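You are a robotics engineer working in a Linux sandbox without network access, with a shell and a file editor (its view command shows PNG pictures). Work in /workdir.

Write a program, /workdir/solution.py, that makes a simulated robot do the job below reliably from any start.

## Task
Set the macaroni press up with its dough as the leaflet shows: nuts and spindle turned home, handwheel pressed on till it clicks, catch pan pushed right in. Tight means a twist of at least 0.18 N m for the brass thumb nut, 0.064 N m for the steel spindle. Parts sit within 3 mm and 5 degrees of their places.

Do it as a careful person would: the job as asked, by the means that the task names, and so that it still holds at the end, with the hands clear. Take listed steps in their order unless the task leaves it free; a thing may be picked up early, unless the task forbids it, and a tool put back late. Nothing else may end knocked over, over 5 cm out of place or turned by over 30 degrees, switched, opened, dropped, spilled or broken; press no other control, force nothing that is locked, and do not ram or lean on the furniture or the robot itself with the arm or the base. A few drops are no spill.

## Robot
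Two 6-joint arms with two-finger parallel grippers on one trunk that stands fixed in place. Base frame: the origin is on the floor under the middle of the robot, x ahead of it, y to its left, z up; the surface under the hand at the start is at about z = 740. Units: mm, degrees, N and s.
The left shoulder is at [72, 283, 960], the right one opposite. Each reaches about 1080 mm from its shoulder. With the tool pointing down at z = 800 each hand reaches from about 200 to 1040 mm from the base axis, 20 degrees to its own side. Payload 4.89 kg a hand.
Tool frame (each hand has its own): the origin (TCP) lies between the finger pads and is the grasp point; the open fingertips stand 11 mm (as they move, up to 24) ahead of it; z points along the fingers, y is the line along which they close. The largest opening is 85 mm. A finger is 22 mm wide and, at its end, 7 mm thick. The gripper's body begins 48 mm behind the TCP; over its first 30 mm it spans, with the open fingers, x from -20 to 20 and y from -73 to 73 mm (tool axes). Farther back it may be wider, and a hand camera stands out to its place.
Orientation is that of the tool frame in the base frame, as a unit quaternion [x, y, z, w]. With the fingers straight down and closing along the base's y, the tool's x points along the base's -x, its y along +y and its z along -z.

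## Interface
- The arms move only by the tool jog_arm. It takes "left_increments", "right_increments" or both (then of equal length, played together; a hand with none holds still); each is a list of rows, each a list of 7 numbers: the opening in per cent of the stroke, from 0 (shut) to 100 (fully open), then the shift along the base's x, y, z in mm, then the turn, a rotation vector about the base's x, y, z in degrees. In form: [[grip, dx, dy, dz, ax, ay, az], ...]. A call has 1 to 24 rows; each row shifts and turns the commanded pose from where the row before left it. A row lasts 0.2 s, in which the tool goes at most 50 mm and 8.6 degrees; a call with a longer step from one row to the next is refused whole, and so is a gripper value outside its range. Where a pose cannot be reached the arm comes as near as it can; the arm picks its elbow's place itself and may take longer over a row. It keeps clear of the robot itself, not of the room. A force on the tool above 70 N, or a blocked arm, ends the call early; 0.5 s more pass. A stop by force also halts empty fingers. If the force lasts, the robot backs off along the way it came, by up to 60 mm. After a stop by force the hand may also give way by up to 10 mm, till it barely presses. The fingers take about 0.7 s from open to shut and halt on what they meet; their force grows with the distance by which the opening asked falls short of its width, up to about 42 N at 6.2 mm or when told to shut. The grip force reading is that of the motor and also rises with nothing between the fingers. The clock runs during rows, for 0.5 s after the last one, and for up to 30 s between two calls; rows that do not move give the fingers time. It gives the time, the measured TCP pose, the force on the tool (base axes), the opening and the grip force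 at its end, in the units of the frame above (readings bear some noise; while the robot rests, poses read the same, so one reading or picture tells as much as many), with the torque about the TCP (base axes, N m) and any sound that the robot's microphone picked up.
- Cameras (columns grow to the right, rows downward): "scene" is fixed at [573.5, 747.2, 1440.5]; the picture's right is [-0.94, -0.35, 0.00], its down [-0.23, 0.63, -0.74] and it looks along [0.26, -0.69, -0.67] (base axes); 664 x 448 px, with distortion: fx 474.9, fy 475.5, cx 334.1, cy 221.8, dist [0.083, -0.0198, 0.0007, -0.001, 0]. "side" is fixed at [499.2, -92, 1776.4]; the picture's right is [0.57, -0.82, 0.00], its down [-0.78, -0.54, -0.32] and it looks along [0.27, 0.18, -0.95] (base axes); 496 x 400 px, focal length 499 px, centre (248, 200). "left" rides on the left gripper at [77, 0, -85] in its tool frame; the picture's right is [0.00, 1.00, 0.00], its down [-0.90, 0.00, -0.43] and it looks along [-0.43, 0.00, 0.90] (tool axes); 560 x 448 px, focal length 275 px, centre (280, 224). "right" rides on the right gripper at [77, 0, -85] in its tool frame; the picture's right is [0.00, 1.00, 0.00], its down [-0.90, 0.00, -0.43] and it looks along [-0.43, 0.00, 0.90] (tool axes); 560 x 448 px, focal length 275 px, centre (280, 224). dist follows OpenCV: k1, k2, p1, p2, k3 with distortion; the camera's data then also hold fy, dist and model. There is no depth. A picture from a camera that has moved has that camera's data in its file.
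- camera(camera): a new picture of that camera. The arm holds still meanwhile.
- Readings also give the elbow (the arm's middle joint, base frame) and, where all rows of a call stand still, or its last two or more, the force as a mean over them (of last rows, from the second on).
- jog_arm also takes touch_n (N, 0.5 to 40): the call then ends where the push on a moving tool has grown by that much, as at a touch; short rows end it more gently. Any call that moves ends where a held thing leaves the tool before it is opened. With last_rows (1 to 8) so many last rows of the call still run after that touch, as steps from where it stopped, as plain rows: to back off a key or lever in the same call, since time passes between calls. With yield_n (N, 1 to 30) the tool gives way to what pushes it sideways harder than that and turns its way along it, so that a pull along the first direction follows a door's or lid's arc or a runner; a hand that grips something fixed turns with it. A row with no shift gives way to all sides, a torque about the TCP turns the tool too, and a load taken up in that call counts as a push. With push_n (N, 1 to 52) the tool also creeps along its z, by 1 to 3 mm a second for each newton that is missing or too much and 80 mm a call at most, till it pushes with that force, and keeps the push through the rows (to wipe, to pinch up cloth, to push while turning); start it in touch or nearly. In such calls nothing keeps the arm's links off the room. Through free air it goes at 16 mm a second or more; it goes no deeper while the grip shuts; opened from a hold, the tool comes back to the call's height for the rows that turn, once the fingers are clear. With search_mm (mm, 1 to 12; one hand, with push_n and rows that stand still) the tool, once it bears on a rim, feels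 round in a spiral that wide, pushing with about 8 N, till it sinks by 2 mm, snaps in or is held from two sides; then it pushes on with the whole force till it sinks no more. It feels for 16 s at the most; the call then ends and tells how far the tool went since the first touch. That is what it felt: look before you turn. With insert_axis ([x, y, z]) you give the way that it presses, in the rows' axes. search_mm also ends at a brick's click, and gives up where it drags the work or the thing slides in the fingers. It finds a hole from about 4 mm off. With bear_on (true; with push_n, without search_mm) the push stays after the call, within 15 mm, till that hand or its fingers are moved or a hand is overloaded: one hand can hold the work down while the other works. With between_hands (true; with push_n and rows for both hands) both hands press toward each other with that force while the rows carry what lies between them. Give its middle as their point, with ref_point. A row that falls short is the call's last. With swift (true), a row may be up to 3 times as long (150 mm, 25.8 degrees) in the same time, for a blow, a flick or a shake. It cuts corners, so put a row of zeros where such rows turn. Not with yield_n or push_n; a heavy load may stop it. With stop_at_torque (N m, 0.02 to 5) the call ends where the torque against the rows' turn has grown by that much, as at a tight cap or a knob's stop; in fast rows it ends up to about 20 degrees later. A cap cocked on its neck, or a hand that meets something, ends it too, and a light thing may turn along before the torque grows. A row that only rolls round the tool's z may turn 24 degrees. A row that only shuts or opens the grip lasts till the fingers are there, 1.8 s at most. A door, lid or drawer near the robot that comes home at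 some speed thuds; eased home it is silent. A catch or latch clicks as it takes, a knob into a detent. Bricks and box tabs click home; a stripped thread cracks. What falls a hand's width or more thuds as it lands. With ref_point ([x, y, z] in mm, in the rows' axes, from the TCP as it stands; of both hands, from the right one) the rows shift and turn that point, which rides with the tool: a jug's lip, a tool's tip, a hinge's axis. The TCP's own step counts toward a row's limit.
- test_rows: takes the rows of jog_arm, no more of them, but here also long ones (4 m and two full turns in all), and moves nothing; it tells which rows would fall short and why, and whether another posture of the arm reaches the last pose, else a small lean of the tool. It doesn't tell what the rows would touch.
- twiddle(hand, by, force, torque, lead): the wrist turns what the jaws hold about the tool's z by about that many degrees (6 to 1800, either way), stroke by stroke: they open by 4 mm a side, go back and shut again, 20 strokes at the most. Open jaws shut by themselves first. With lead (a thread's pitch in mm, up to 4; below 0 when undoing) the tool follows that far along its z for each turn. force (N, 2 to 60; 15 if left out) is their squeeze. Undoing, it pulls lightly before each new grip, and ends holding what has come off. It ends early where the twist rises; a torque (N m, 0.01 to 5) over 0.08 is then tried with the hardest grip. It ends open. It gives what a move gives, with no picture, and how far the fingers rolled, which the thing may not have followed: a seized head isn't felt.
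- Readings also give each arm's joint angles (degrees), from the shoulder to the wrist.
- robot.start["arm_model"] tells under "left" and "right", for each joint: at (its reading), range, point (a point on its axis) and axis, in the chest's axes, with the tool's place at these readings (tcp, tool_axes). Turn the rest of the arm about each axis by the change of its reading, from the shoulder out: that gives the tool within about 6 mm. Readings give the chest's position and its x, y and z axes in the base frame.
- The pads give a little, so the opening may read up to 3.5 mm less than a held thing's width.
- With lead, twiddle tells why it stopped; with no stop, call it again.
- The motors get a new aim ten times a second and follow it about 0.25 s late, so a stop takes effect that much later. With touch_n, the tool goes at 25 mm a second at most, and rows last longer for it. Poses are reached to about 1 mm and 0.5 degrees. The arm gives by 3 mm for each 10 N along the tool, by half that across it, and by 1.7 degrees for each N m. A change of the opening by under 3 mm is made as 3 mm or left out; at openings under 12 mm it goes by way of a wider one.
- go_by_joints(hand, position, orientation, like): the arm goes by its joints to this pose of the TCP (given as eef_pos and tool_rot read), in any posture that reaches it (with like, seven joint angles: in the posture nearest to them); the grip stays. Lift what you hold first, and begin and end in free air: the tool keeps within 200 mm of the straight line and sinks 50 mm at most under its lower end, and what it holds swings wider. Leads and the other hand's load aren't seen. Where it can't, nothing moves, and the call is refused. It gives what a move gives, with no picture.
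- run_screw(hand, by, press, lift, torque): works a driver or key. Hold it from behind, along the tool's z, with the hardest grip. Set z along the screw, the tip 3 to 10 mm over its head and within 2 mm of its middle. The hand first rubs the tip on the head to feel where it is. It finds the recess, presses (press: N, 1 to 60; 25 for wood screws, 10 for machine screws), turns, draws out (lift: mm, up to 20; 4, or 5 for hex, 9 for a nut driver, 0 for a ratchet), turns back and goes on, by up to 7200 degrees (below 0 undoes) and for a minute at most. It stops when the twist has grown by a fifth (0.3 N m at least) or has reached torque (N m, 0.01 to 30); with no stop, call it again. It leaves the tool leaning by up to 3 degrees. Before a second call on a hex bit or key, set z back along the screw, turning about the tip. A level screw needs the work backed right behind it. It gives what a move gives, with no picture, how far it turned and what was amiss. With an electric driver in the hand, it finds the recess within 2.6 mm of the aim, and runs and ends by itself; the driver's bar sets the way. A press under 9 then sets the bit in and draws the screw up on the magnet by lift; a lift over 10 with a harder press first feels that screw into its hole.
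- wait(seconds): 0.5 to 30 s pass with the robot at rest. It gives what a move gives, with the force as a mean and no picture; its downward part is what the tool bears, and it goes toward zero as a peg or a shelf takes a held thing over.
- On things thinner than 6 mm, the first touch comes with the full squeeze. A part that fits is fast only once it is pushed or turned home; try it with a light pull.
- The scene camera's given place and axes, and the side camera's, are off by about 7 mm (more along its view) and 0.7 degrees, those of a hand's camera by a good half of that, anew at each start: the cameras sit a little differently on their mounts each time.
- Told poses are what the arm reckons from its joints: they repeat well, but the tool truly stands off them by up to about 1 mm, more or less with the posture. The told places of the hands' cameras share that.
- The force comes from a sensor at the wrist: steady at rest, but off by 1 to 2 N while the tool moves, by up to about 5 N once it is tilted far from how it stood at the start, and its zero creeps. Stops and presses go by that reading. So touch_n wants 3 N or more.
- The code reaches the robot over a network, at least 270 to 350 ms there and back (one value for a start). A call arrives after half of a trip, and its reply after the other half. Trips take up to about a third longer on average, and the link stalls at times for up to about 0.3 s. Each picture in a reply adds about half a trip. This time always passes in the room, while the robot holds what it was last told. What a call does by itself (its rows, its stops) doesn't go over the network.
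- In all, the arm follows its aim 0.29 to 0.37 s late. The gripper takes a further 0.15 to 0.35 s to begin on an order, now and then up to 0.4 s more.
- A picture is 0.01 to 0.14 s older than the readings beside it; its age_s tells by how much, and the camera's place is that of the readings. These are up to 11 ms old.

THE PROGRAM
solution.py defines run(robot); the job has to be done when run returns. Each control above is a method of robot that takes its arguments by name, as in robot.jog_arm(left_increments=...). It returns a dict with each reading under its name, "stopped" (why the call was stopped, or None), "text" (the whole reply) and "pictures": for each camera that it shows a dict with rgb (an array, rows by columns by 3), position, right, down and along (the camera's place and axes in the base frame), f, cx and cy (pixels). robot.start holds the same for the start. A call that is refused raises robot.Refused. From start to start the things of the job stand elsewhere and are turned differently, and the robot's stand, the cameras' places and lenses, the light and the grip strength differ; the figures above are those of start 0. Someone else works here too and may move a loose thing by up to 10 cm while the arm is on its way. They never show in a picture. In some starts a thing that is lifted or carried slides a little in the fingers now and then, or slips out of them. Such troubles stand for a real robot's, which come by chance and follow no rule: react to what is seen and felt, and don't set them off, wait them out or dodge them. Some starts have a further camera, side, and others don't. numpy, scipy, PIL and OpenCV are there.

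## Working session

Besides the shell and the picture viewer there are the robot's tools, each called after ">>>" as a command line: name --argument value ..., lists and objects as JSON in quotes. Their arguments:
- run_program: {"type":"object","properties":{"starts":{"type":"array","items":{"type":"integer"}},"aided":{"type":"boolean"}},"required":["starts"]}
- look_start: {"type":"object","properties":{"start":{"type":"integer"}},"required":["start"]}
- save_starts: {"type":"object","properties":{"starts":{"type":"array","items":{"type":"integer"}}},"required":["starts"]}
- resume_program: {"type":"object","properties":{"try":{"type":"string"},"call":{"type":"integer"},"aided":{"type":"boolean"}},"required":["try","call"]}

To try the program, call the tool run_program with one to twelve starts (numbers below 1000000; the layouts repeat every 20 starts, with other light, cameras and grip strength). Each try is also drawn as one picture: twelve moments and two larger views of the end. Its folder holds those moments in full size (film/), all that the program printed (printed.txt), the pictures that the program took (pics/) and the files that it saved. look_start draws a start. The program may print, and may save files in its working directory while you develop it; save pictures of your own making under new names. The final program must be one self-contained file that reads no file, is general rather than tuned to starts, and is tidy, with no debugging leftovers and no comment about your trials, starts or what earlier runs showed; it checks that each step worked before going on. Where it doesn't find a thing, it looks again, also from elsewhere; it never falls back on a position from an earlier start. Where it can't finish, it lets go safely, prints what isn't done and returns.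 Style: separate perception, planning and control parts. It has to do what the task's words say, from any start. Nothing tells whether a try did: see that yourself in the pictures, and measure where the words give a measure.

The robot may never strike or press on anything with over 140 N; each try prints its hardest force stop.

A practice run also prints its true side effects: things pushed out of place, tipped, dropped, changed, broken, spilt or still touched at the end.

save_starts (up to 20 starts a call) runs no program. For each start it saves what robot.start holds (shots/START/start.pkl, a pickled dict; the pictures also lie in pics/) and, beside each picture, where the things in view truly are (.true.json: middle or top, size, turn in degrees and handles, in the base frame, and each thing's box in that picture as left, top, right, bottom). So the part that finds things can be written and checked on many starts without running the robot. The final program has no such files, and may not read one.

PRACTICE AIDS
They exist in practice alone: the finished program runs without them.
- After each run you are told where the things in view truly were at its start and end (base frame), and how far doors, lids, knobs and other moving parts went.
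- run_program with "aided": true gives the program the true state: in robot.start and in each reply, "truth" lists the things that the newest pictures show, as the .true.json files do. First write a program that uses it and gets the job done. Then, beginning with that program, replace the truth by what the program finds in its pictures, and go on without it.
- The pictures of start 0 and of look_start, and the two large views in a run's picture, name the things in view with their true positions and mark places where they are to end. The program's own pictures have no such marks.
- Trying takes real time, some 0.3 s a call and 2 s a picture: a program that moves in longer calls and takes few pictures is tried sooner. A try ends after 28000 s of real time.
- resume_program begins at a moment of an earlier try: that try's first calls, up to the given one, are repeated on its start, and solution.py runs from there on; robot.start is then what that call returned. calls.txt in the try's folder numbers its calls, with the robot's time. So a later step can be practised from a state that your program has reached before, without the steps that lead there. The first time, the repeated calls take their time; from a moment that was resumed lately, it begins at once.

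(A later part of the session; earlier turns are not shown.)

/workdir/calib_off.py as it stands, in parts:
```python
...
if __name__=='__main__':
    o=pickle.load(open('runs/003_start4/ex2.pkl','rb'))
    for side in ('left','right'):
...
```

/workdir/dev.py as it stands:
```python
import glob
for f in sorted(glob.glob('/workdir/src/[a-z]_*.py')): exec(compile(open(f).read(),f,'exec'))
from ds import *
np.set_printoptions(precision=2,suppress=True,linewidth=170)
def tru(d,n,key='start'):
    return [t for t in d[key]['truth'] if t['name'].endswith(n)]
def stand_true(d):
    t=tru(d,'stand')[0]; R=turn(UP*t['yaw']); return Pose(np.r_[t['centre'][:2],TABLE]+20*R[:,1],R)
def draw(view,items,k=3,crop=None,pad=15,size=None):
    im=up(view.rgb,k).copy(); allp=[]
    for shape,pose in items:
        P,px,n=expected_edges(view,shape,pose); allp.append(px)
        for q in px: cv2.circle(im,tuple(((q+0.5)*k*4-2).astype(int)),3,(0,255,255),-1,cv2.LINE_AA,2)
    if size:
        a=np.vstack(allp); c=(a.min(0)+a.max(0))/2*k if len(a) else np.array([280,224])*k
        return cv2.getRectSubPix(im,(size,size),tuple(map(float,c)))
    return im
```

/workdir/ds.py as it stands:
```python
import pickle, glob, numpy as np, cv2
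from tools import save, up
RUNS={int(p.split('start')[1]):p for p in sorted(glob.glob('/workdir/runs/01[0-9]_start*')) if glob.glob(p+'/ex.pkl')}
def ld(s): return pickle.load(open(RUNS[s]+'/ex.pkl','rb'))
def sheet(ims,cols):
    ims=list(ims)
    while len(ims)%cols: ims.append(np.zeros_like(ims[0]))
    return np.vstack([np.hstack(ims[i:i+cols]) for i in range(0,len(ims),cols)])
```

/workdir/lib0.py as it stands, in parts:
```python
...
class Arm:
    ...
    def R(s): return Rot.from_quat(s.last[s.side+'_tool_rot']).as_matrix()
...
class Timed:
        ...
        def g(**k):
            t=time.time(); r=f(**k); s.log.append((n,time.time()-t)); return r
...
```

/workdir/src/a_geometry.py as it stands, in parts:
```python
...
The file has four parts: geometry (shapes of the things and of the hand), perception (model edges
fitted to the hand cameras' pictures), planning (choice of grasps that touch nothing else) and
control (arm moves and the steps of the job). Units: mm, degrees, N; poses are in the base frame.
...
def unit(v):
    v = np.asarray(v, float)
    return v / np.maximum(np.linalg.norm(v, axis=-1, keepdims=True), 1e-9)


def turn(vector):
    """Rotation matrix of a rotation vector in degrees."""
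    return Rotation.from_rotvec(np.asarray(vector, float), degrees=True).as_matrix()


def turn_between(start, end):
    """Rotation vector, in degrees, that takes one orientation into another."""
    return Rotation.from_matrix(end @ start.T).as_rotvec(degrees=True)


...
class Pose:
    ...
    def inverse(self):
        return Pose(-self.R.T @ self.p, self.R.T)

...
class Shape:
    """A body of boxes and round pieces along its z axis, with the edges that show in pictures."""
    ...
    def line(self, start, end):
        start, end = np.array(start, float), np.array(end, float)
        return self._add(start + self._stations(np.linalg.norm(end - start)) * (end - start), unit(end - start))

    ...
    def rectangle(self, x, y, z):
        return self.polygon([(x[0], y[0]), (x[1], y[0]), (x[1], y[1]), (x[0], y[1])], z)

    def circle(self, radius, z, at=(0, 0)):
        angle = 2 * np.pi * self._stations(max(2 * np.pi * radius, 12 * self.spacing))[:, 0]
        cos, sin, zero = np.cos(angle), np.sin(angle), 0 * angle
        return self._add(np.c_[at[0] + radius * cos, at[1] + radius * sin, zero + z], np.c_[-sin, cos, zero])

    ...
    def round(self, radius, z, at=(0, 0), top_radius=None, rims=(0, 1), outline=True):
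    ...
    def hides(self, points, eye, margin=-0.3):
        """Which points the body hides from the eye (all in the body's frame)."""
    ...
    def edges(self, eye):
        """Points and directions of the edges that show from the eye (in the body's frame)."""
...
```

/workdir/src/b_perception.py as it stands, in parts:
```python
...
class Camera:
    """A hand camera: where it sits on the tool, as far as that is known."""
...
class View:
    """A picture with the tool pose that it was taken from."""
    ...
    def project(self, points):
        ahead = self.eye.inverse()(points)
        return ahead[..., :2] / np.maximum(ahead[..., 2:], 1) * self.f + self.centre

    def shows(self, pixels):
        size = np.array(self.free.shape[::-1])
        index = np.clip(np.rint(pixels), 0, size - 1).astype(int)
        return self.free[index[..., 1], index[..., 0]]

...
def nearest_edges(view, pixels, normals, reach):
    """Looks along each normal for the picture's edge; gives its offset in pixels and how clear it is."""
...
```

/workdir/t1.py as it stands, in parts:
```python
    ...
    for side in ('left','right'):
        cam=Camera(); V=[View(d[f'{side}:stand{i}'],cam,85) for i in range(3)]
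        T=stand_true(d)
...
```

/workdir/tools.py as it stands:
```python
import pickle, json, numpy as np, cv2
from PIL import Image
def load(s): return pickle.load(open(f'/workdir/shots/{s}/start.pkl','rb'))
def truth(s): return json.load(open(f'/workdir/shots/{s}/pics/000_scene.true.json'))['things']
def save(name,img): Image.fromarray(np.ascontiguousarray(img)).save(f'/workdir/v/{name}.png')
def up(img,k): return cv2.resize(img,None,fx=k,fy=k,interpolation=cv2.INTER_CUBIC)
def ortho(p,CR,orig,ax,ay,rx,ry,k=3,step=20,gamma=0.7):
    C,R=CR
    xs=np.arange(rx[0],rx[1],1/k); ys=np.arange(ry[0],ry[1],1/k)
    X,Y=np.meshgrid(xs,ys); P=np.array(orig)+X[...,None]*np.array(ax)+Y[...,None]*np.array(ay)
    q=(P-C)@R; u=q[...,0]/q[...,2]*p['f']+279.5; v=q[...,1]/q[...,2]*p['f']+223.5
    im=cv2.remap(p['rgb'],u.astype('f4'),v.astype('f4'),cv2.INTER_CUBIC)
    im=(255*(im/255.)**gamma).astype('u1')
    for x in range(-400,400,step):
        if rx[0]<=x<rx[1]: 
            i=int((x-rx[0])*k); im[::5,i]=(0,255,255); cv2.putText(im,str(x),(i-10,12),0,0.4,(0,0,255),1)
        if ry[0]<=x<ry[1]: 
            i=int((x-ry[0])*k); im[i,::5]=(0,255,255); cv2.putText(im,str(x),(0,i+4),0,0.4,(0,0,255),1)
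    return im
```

View /workdir/v/a.png

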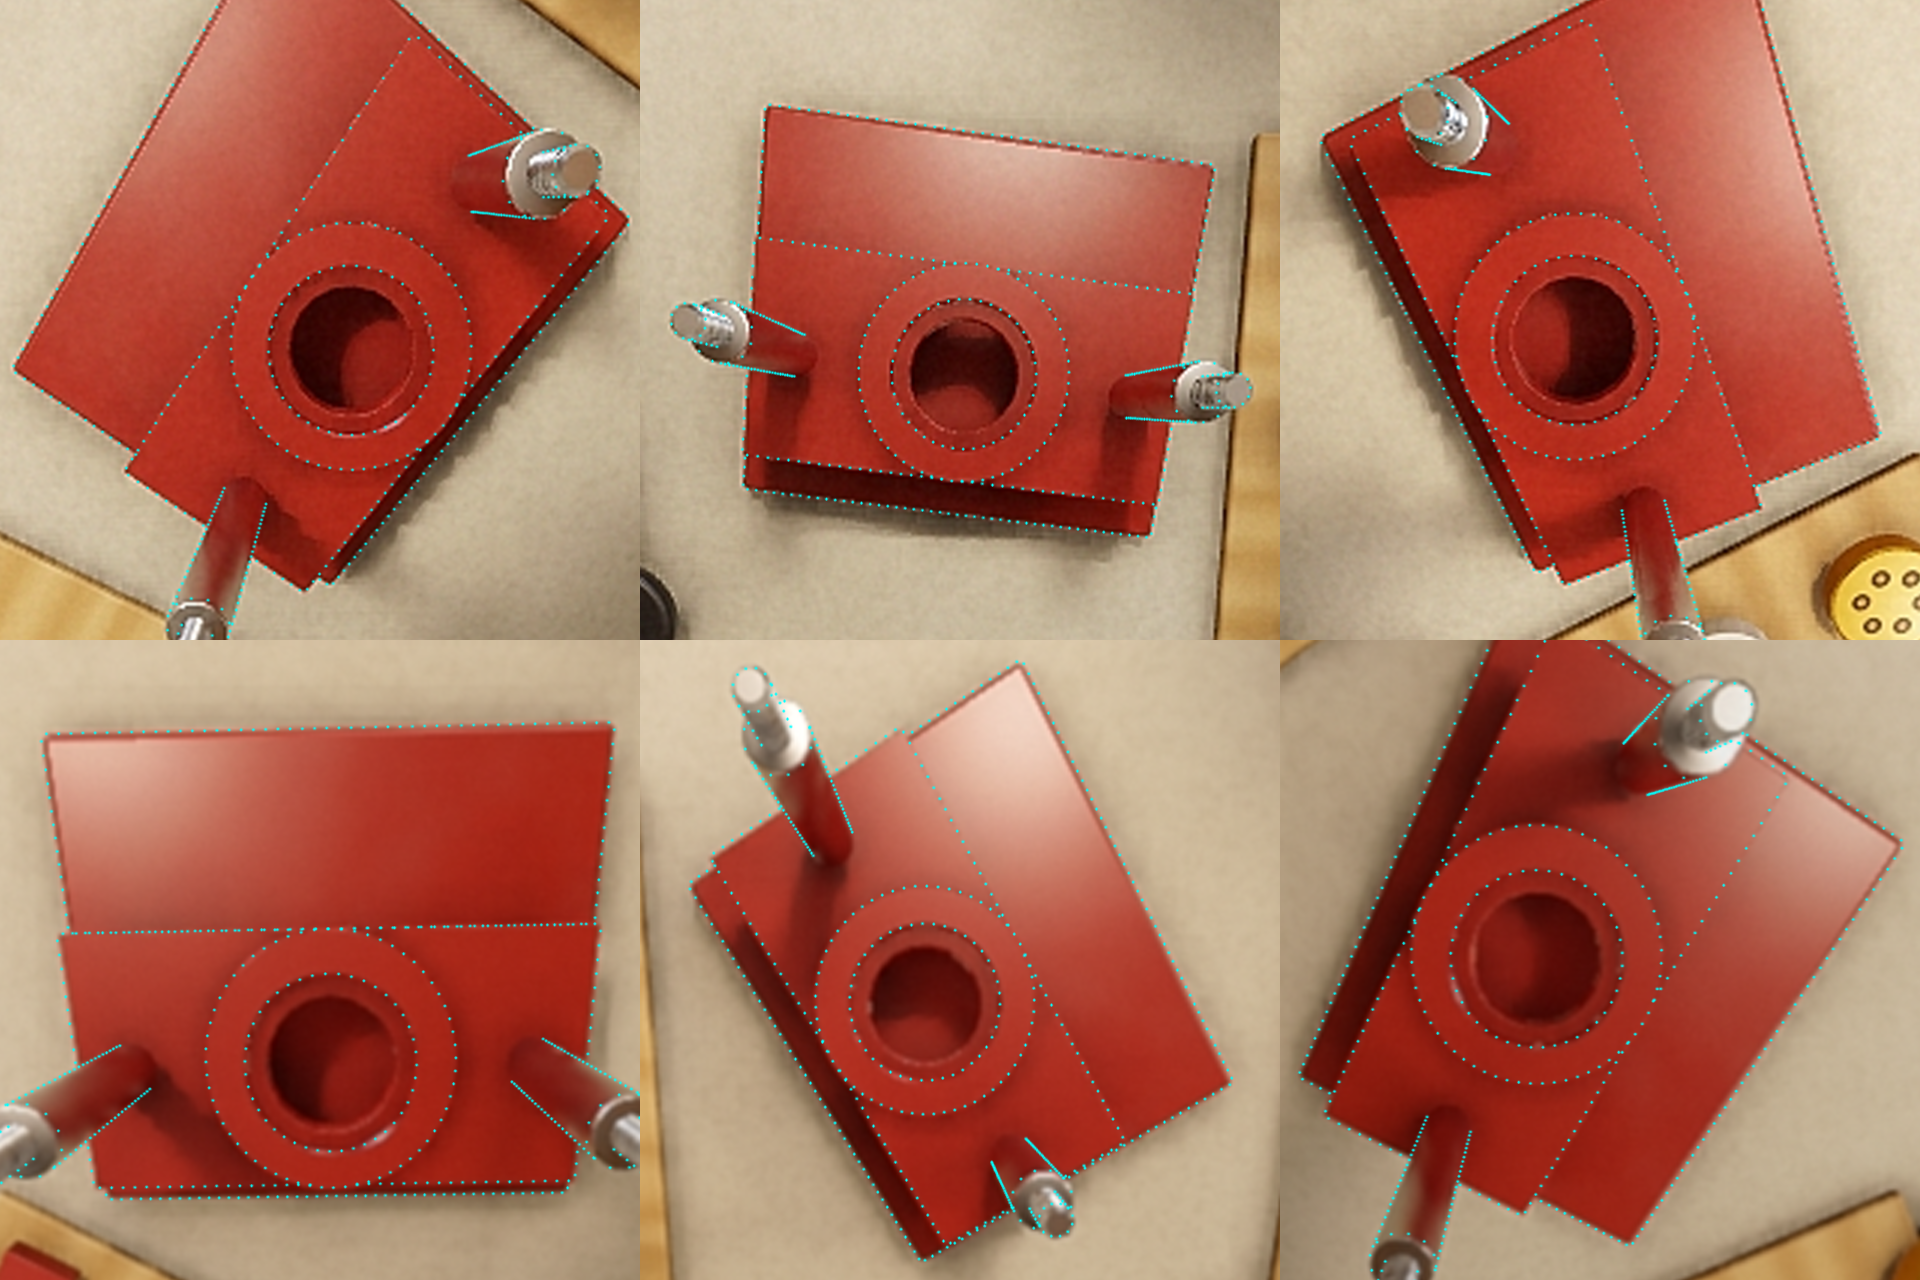

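```bash
cd /workdir; cat > t2.py <<'E'
from dev import *
ims=[]
for s in (24,31):
    d=ld(s); side='left'
    v=View(d['left:survey0'],Camera(),85.)
    im=v.rgb.copy(); im=(255*(im/255.)**0.6).astype('u1')
    ims.append(up(im[250:410,80:240],5)); ims.append(up(im[250:410,320:480],5))
im=v.rgb.copy(); im[~v.free,2]=160
save('a',sheet(ims,2)); 
ims=[im]
e=pickle.load(open('runs/007_start13/ex.pkl','rb')); print(e.keys())
e2=pickle.load(open('runs/006_start13/ex.pkl','rb')); print(e2.keys())
e3=pickle.load(open('runs/009_start2/ex.pkl','rb')); print(e3.keys())
for p in (e2['die_near'],e2['barrel_near'],e['dough_near'],e['plunger_near'],e['bridge_near'],e['nut_near'],e3['spindle_near'],e3['handwheel_near']):
    v=View(p,Camera(),p['w']); im=v.rgb.copy(); im=(255*(im/255.)**0.7).astype('u1'); im[cv2.morphologyEx(v.free.astype('u1'),cv2.MORPH_GRADIENT,np.ones((2,2)))>0]=(0,255,255); ims.append(im)
save('b',sheet(ims,3))
E
python t2.py
```

```text
dict_keys(['dough_pre', 'dough_held', 'dough_over', 'dough_near', 'dough_in', 'dough_done', 'plunger_pre', 'plunger_held', 'plunger_over', 'plunger_near', 'plunger_in', 'plunger_done', 'bridge_pre', 'bridge_held', 'bridge_over', 'bridge_near', 'bridge_in', 'bridge_done', 'nut_pre', 'nut_held', 'nut_over', 'nut_near', 'nut_in', 'tw0', 'tw1', 'tw2'])
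dict_keys(['die_pre', 'die_held', 'die_over', 'die_near', 'die_in', 'die_done', 'barrel_pre', 'barrel_held', 'barrel_over', 'barrel_near', 'barrel_in', 'barrel_done'])
dict_keys(['pan_pre', 'pan_held', 'pan_near', 'pan_in', 'pan_done', 'bridge_pre', 'bridge_held', 'bridge_over', 'bridge_near', 'bridge_in', 'bridge_done', 'spindle_pre', 'spindle_held', 'spindle_over', 'spindle_near', 'spindle_in', 'spindle_done', 'handwheel_pre', 'handwheel_held', 'handwheel_over', 'handwheel_near', 'handwheel_in', 'handwheel_done'])
```

View /workdir/v/a.png

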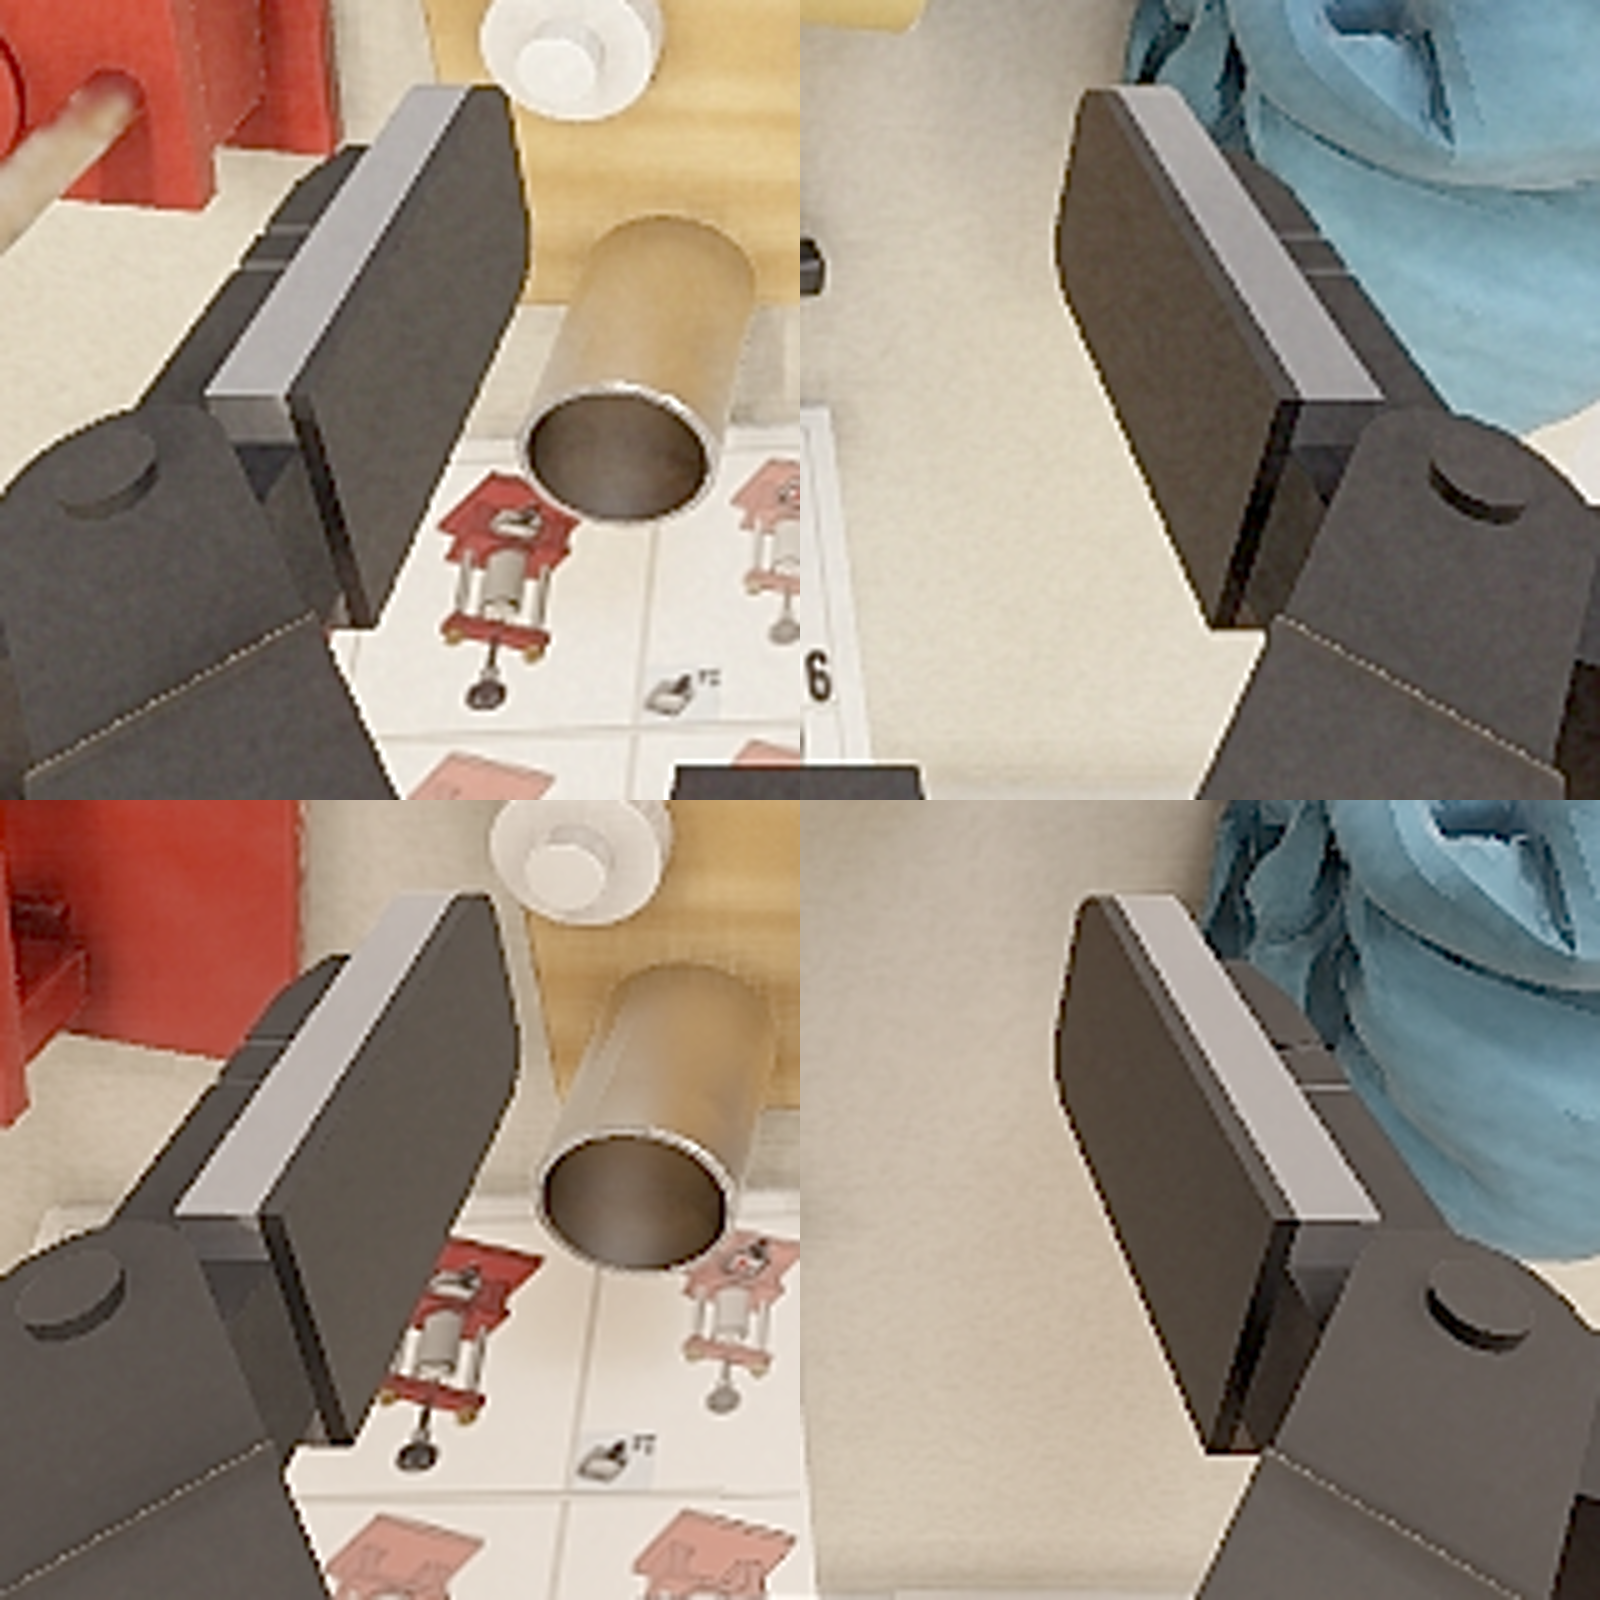

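View /workdir/v/b.png

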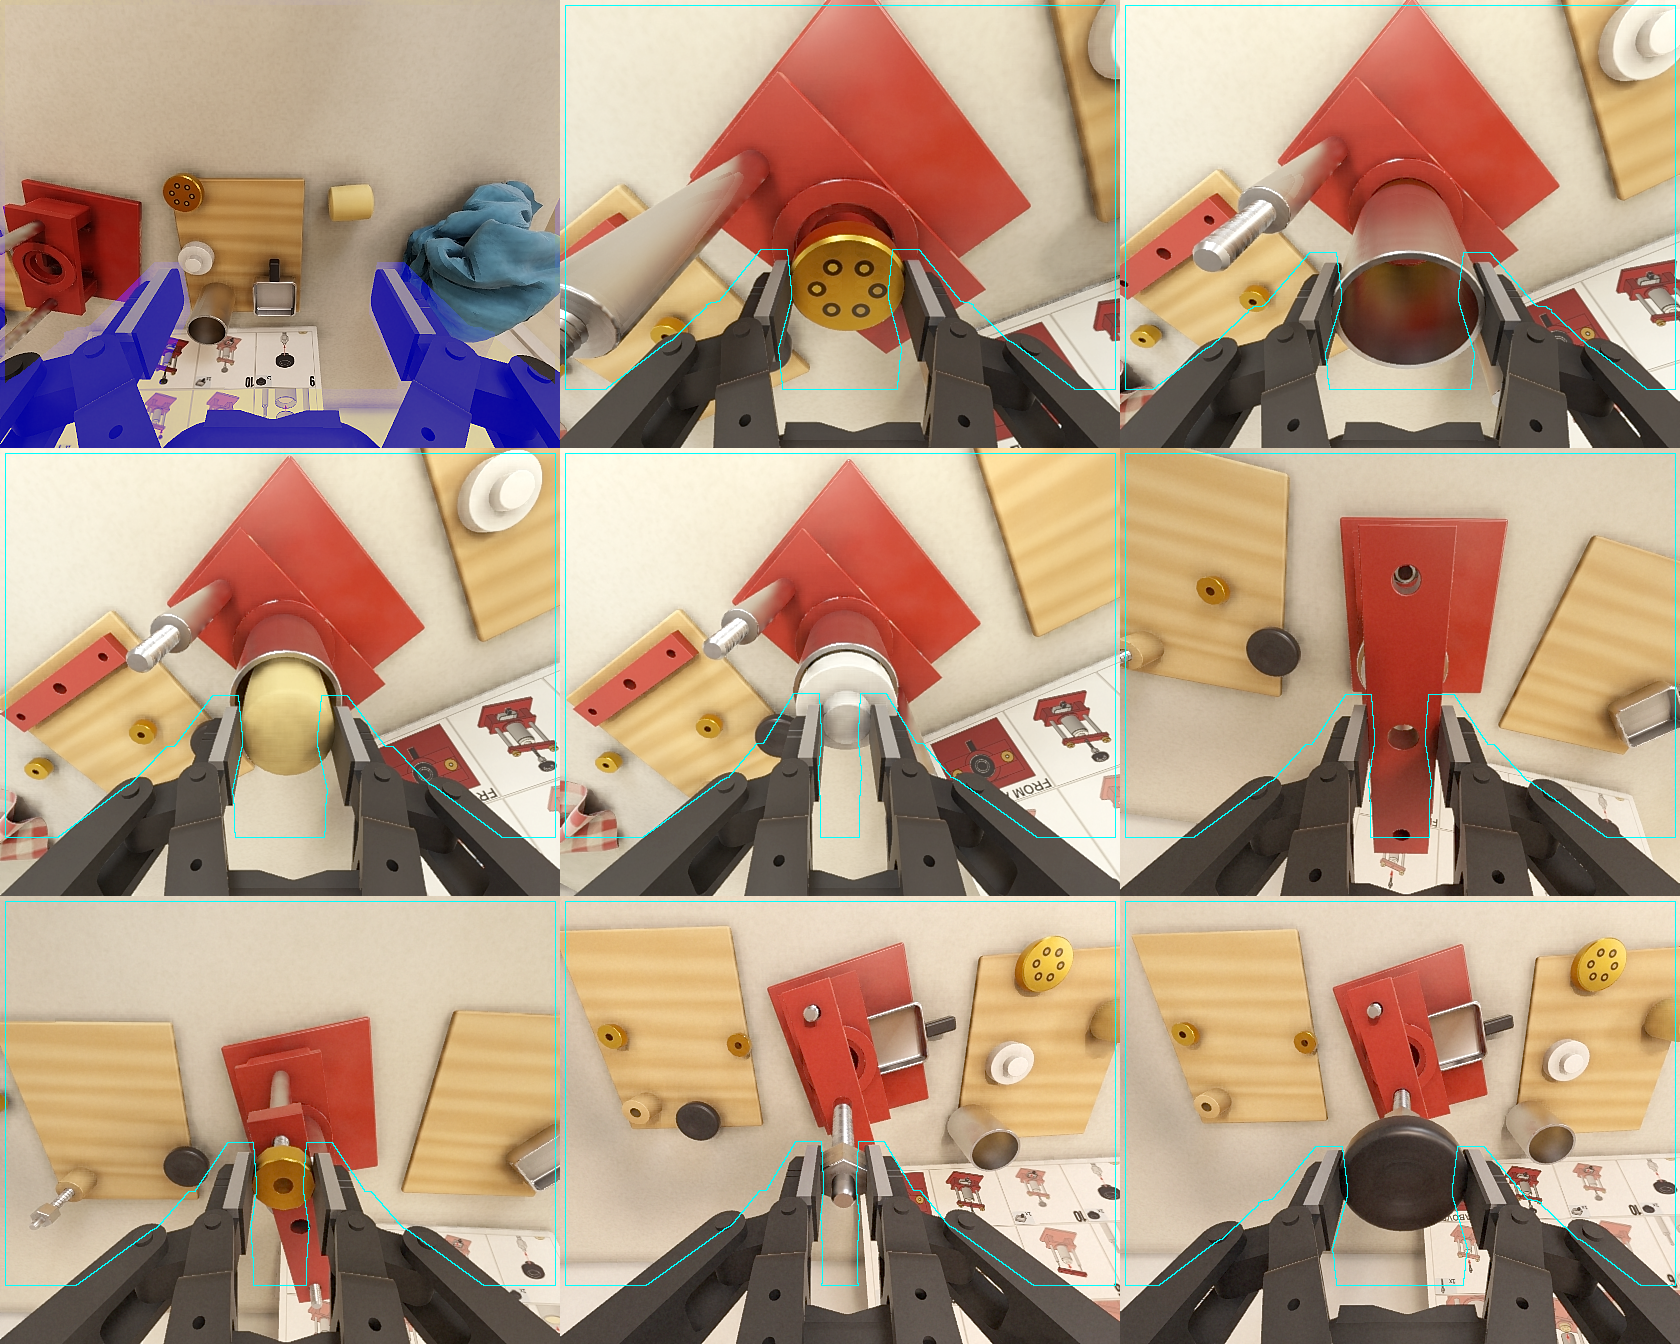

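```bash
cd /workdir; cat > t3.py <<'E'
from dev import *
import sys
G=dict(bx=95,by0=100,by1=60,bz=14,dx=83,dy=40,dz=66,rr=40,rz=70,ri=27.5,hr=21,hz=66,px=64,pr=8,pz=168,sr=4,sz=195,
       fx=11,fi=43.8,fo=50,fb=-27,fy=42.5,ft=10.5,fx2=-11)
SIG=dict.fromkeys(G,1.0); SIG.update(px=0.3,rz=0.3,pz=0.3,sz=0.5,bz=0.5,fx=0.2,fx2=0.3,fy=0.3)
def stand_shape(g):
    s=Shape(4.13)
    s.box((-g['bx'],g['bx']),(-g['by0'],g['by1']),(0,g['bz']))
    s.box((-g['dx'],g['dx']),(-g['dy'],g['dy']),(56,g['dz']),edges=False).rectangle((-g['dx'],g['dx']),(-g['dy'],g['dy']),g['dz'])
    s.round(g['rr'],(66,g['rz']),rims=(1,),outline=False); s.rounds.pop(); s.circle(g['ri'],g['rz']).circle(g['hr'],g['hz']+0.0)
    for x in (-1,1):
        s.round(g['pr'],(66,g['pz']),at=(x*g['px'],0),rims=(1,)); s.round(g['sr'],(168,g['sz']),at=(x*g['px'],0),rims=(1,))
        s.box(sorted((x*50,x*75)),(-35,35),(14,56),edges=False)
    s.hides0=s.hides
    return s
def pad_shape(g):
    s=Shape(1.37)
    for y in (-1,1):
        s.line((g['fx'],y*g['fi'],-25),(g['fx'],y*g['fi'],5)).line((g['fx'],y*g['fo'],-25),(g['fx'],y*g['fo'],-3))
        s.line((g['fx'],y*44.8,g['fb']),(g['fx'],y*49,g['fb']))
        s.line((g['fx2'],y*g['fy'],-25),(g['fx2'],y*g['fy'],5)).line((-6,y*g['fy'],g['ft']),(6,y*g['fy'],g['ft']))
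    return s
def allpts(s,eye):
    h=s.hides; s.hides=lambda p,e:np.zeros(len(p),bool); r=s.edges(eye); s.hides=h; return r
cams=[]
for s in RUNS:
    d=ld(s)
    for side in ('left','right'):
        cam=Camera(); V=[View(d[f'{side}:stand{i}'],cam,85) for i in range(3)]
        P,sup=fit(V,stand_shape(G),stand_true(d),[10,10,0.5,0.05,0.05,5],reaches=(10,8,6,4,3,2,2,1.5,1.5,1.5),camera=cam)
        V+=[View(d[f'{side}:survey2'],cam,85)]
        for v in V: v.rgb=None
        cams.append(dict(s=s,side=side,cam=cam,V=V,P=P,T=stand_true(d)))
keys=list(G); g=dict(G); K=len(keys)
from collections import defaultdict
for it,reach in enumerate((5,4,3,2,2,1.5,1.5,1.5)):
    S=stand_shape(g); F=pad_shape(g); Sd=[stand_shape({**g,k:g[k]+1e-3}) for k in keys]; Fd=[pad_shape({**g,k:g[k]+1e-3}) for k in keys]
    N=K+10*len(cams); H=np.zeros((N,N)); b=np.zeros(N); res=defaultdict(list)
    for ci,c in enumerate(cams):
        idx=np.r_[np.arange(K),K+10*ci+np.arange(10)]
        for v in c['V']:
          for sh,shd,pose,isS in ((S,Sd,c['P'],1),(F,Fd,v.tool,0)):
            eye=v.eye; el=pose.inverse()(eye.p)
            p,t=allpts(sh,el); tags=sh.last_tags; vis=~sh.hides(p,el,-0.8)
            dP=[(allpts(q,el)[0]-p)/1e-3@pose.R.T if len(allpts(q,el)[0])==len(p) else 0*p for q in shd]
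            P=pose(p); px=v.project(P)
            if isS: vis&=v.shows(px)
            al=unit(v.project(P+0.5*t@pose.R.T)-px); n=np.c_[-al[:,1],al[:,0]]
            o,cl=nearest_edges(v,px,n,min(reach,2.5) if isS else reach); cl=cl*vis
            a=eye.inverse()(P); pull=np.c_[n,-(n*a[:,:2]).sum(1)/a[:,2]]*v.f/a[:,2:]@eye.R.T
            J=np.c_[np.array([(pull*q).sum(1) for q in dP]).T,pull*isS,np.cross(P-pose.p,pull)[:,2]*isS,-pull@v.tool.R,-np.cross(P-eye.p,pull)@v.tool.R]
            w=cl/(1+(o/(0.4*reach))**2)*(1 if isS else 0.5)
            H[np.ix_(idx,idx)]+=J.T*w@J; b[idx]+=J.T@(w*o)
            for tg in np.unique(tags): res[(isS,tg)]+=list(o[(tags==tg)&(cl>0.5)])
        st=1/np.r_[10,10,0.7,0.1,3.5,3.5,3.5,np.radians([.3]*3)]**2
        cur=np.r_[c['P'].p-c['T'].p,0,c['cam'].mount.p-NOMINAL_MOUNT.p,np.radians(turn_between(NOMINAL_MOUNT.R,c['cam'].mount.R))]
        ii=idx[K:]; H[ii,ii]+=st*10; b[ii]-=st*10*cur
    for i,k in enumerate(keys): H[i,i]+=30/SIG[k]**2; b[i]-=30*(g[k]-G[k])/SIG[k]**2
    x=np.linalg.solve(H,b)
    for i,k in enumerate(keys): g[k]+=x[i]
    for ci,c in enumerate(cams):
        q=x[K+10*ci:][:10]; c['P']=Pose(c['P'].p+q[:3],turn(UP*np.degrees(q[3]))@c['P'].R); m=c['cam'].mount; c['cam'].mount=Pose(m.p+q[4:7],turn(np.degrees(q[7:]))@m.R)
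print({k:round(float(v),2) for k,v in g.items()})
A=np.array([np.r_[c['P'].p-c['T'].p,c['cam'].mount.p-NOMINAL_MOUNT.p,turn_between(NOMINAL_MOUNT.R,c['cam'].mount.R)] for c in cams]); print(A,A.mean(0),A.std(0))
for k in sorted(res): 
    if res[k]: print(k,len(res[k]),np.percentile(res[k],[25,50,75]))
E
time python t3.py
```

```text
{'bx': 94.43, 'by0': 99.35, 'by1': 59.48, 'bz': 13.42, 'dx': 81.93, 'dy': 40.13, 'dz': 66.26, 'rr': 39.82, 'rz': 70.02, 'ri': 27.42, 'hr': 20.43, 'hz': 66.32, 'px': 63.91, 'pr': 7.8, 'pz': 168.07, 'sr': 3.95, 'sz': 194.62, 'fx': 11.0, 'fi': 44.28, 'fo': 49.54, 'fb': -27.0, 'fy': 42.81, 'ft': 10.42, 'fx2': -10.85}
[[-0.53 -0.61 -0.62  2.6   5.59 -4.71 -0.19 -0.06 -0.23]
 [ 0.27  0.44  0.66  4.8  -1.43 -2.17  0.22  0.46  0.28]
 [ 0.16 -0.44  0.12 -0.13 -0.66  2.    0.06 -0.17  0.1 ]
 [ 0.29  0.8  -0.18 -1.4   0.97  4.89  0.17 -0.34  0.31]
 [ 0.67  0.48 -0.33 -1.82  2.56 -3.1  -0.38 -0.23 -0.18]
 [ 0.8  -1.14 -0.84  3.06 -0.4  -3.65  0.36 -0.12  0.32]
 [-0.67  1.56 -0.15  0.78 -0.42 -5.33 -0.24  0.02 -0.37]
 [ 0.19  0.52  0.01 -0.62 -0.07 -0.03  0.09 -0.03  0.02]
 [-1.07 -0.45 -0.01 -0.03  2.12 -4.62 -0.16  0.11  0.37]
 [ 0.25  0.28  0.24  1.94 -2.04 -2.26 -0.36 -0.09  0.18]
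 [-0.88 -1.48 -0.19  2.22 -3.73  2.72  0.24  0.16 -0.28]
 [-1.33  0.01  0.19 -0.61  1.08  0.5  -0.03 -0.42  0.57]
 [ 0.53  0.52 -0.5  -6.27  3.88  4.61  0.28  0.14  0.21]
 [ 1.24 -0.27 -0.03 -4.07 -0.24  3.63 -0.1  -0.38 -0.05]
 [-0.1  -0.59 -0.21 -4.72 -1.67  1.69 -0.1  -0.28 -0.14]
 [-0.38  0.17  0.54 -2.61 -7.3   0.65 -0.14 -0.04  0.34]
 [-1.17  0.13 -0.58  0.25  0.52  2.02  0.15 -0.05  0.26]
 [-0.17  0.97 -0.05  0.52  0.96 -2.78  0.04  0.05  0.26]
 [ 0.84  0.65 -0.25  1.   -1.63 -2.37 -0.2   0.02  0.04]
 [ 0.34 -0.58  0.14 -4.03 -4.6   4.74  0.18  0.16 -0.09]
 [-0.04  0.78  0.29  0.86  1.95 -3.37  0.35 -0.19  0.04]
 [ 0.58  1.58  0.2  -2.14 -2.15 -1.47 -0.17 -0.12 -0.12]] [-0.01  0.15 -0.07 -0.47 -0.31 -0.38  0.   -0.06  0.08] [0.68 0.77 0.36 2.68 2.76 3.22 0.22 0.2  0.24]
(0, np.int64(0)) 1848 [-0.12 -0.01  0.11]
(0, np.int64(1)) 1408 [-0.08  0.01  0.09]
(0, np.int64(2)) 264 [-0.18  0.01  0.14]
(0, np.int64(3)) 1834 [-0.13 -0.01  0.1 ]
(0, np.int64(4)) 692 [-0.15 -0.01  0.12]
(0, np.int64(5)) 1848 [-0.14  0.01  0.13]
(0, np.int64(6)) 1408 [-0.08 -0.01  0.06]
(0, np.int64(7)) 264 [-0.17  0.03  0.13]
(0, np.int64(8)) 1826 [-0.08  0.02  0.18]
(0, np.int64(9)) 701 [-0.15  0.01  0.12]
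(1, np.int64(0)) 422 [-1.47 -1.02 -0.33]
(1, np.int64(1)) 230 [-1.2  -0.89  0.07]
(1, np.int64(2)) 845 [-0.9   0.28  0.63]
(1, np.int64(3)) 228 [-1.19 -0.83 -0.49]
(1, np.int64(4)) 3817 [-0.15 -0.    0.16]
(1, np.int64(5)) 2191 [-0.15  0.01  0.2 ]
(1, np.int64(6)) 3577 [-0.21 -0.04  0.09]
(1, np.int64(7)) 1942 [-0.14  0.03  0.24]
(1, np.int64(8)) 1520 [-0.25  0.02  0.24]
(1, np.int64(9)) 1133 [-0.35 -0.08  0.2 ]
(1, np.int64(10)) 2546 [-0.25  0.02  0.3 ]
(1, np.int64(11)) 1142 [-0.19 -0.01  0.29]
(1, np.int64(12)) 3860 [-0.25 -0.    0.26]
(1, np.int64(13)) 3341 [-0.48  0.03  0.35]
(1, np.int64(14)) 2588 [-0.31 -0.02  0.24]
(1, np.int64(15)) 830 [-0.34  0.08  0.43]
(1, np.int64(16)) 868 [-0.51 -0.02  0.44]
(1, np.int64(17)) 791 [-0.47  0.01  0.39]
(1, np.int64(18)) 821 [-0.6 -0.   0.4]
(1, np.int64(100)) 3188 [-0.31  0.04  0.38]
(1, np.int64(101)) 929 [-0.32 -0.05  0.24]
(1, np.int64(102)) 3354 [-0.3  -0.01  0.3 ]
(1, np.int64(103)) 888 [-0.4  -0.03  0.34]
real	0m16.242s
user	0m16.072s
sys	0m0.238s
```

```bash
cd /workdir
cat > t4.py <<'E'
from dev import *
import sys
def crops(names,side,out):
    ims=[]
    for n in names:
        for s in RUNS:
            d=D[s]; k=f'{side}:{n}_b' if s%2 else f'{side}:{n}_a'
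            t=tru(d,n.rstrip('01'),k); 
            v=View(d[k],Camera(),85)
            c=min([np.array(x['centre']) for x in t],key=lambda c:np.linalg.norm(c[:2]-d[f'{side}:{n}_a']['p'][:2]))
            px=v.project(c); half={'bridge':110,'pan':75,'barrel':65,'spindle':55,'nut0':28,'nut1':28}.get(n,48)
            im=cv2.getRectSubPix(v.rgb,(2*half,2*half),tuple(map(float,px))); im=cv2.resize(im,(180,180),interpolation=cv2.INTER_CUBIC); ims.append(im)
    return ims
D={s:ld(s) for s in RUNS}
save('a',sheet(crops(['die','barrel','dough','plunger','pan'],'left','a')+crops(['bridge','nut0','nut1','spindle','handwheel'],'right','a'),11))
E
python t4.py
```

```text
(no output)
```

View /workdir/v/a.png

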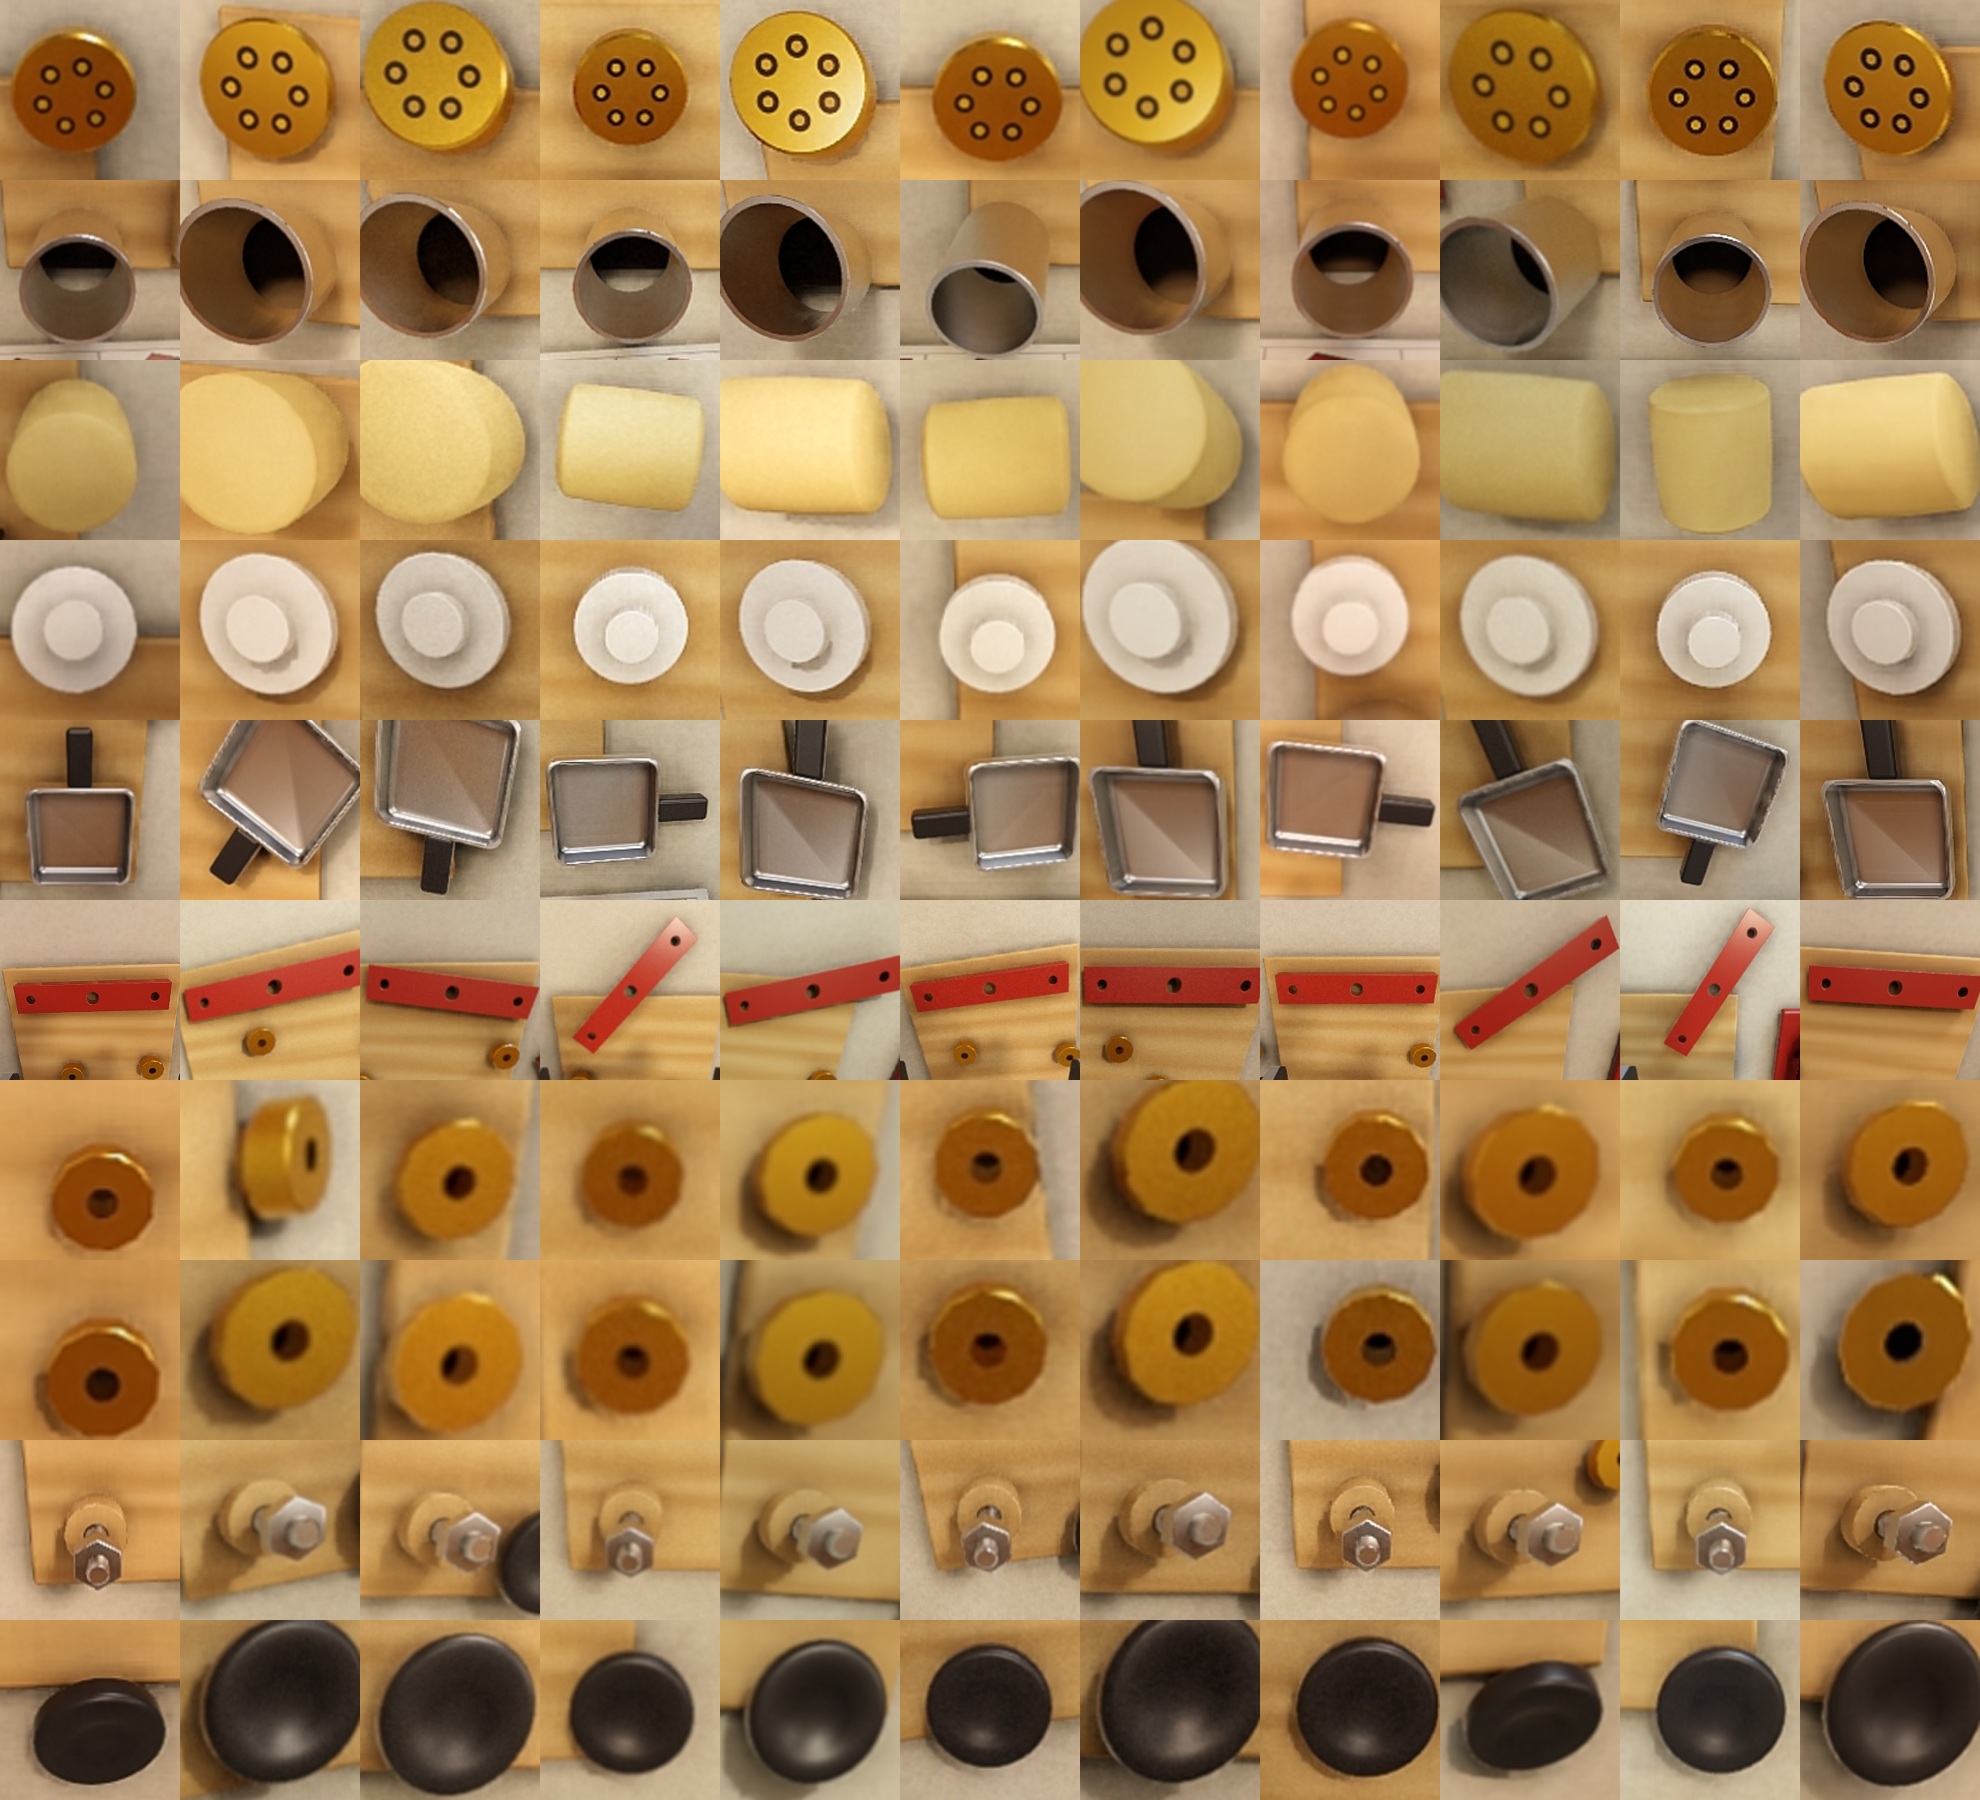

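```bash
cd /workdir; cat > t5.py <<'E'
from dev import *
e=pickle.load(open('runs/003_start4/ex2.pkl','rb')); print([(k,type(v)) for k,v in e.items()] if isinstance(e,dict) else len(e))
ims=[]
it=e.items() if isinstance(e,dict) else enumerate(e)
for k,p in it:
    if 'pictures' in p: p=list(p['pictures'].values())[0]
    im=p['rgb'].copy(); cv2.putText(im,str(k),(5,20),0,0.7,(0,0,255),2); ims.append(im[:330])
save('a',sheet(ims,4))
E
python t5.py
```

```text
[('stand_top', <class 'dict'>), ('stand_a', <class 'dict'>), ('stand_b', <class 'dict'>), ('stand_c', <class 'dict'>), ('stand_f1', <class 'dict'>), ('stand_f2', <class 'dict'>), ('die_a', <class 'dict'>), ('die_b', <class 'dict'>), ('plunger_a', <class 'dict'>), ('plunger_b', <class 'dict'>), ('dough_a', <class 'dict'>), ('dough_b', <class 'dict'>), ('barrel_a', <class 'dict'>), ('barrel_b', <class 'dict'>), ('pan_a', <class 'dict'>), ('pan_b', <class 'dict'>), ('dough_c', <class 'dict'>), ('bridge_a', <class 'dict'>), ('bridge_b', <class 'dict'>), ('nut_a', <class 'dict'>), ('nut_b', <class 'dict'>), ('spindle_a', <class 'dict'>), ('spindle_b', <class 'dict'>), ('handwheel_a', <class 'dict'>), ('handwheel_b', <class 'dict'>)]
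```

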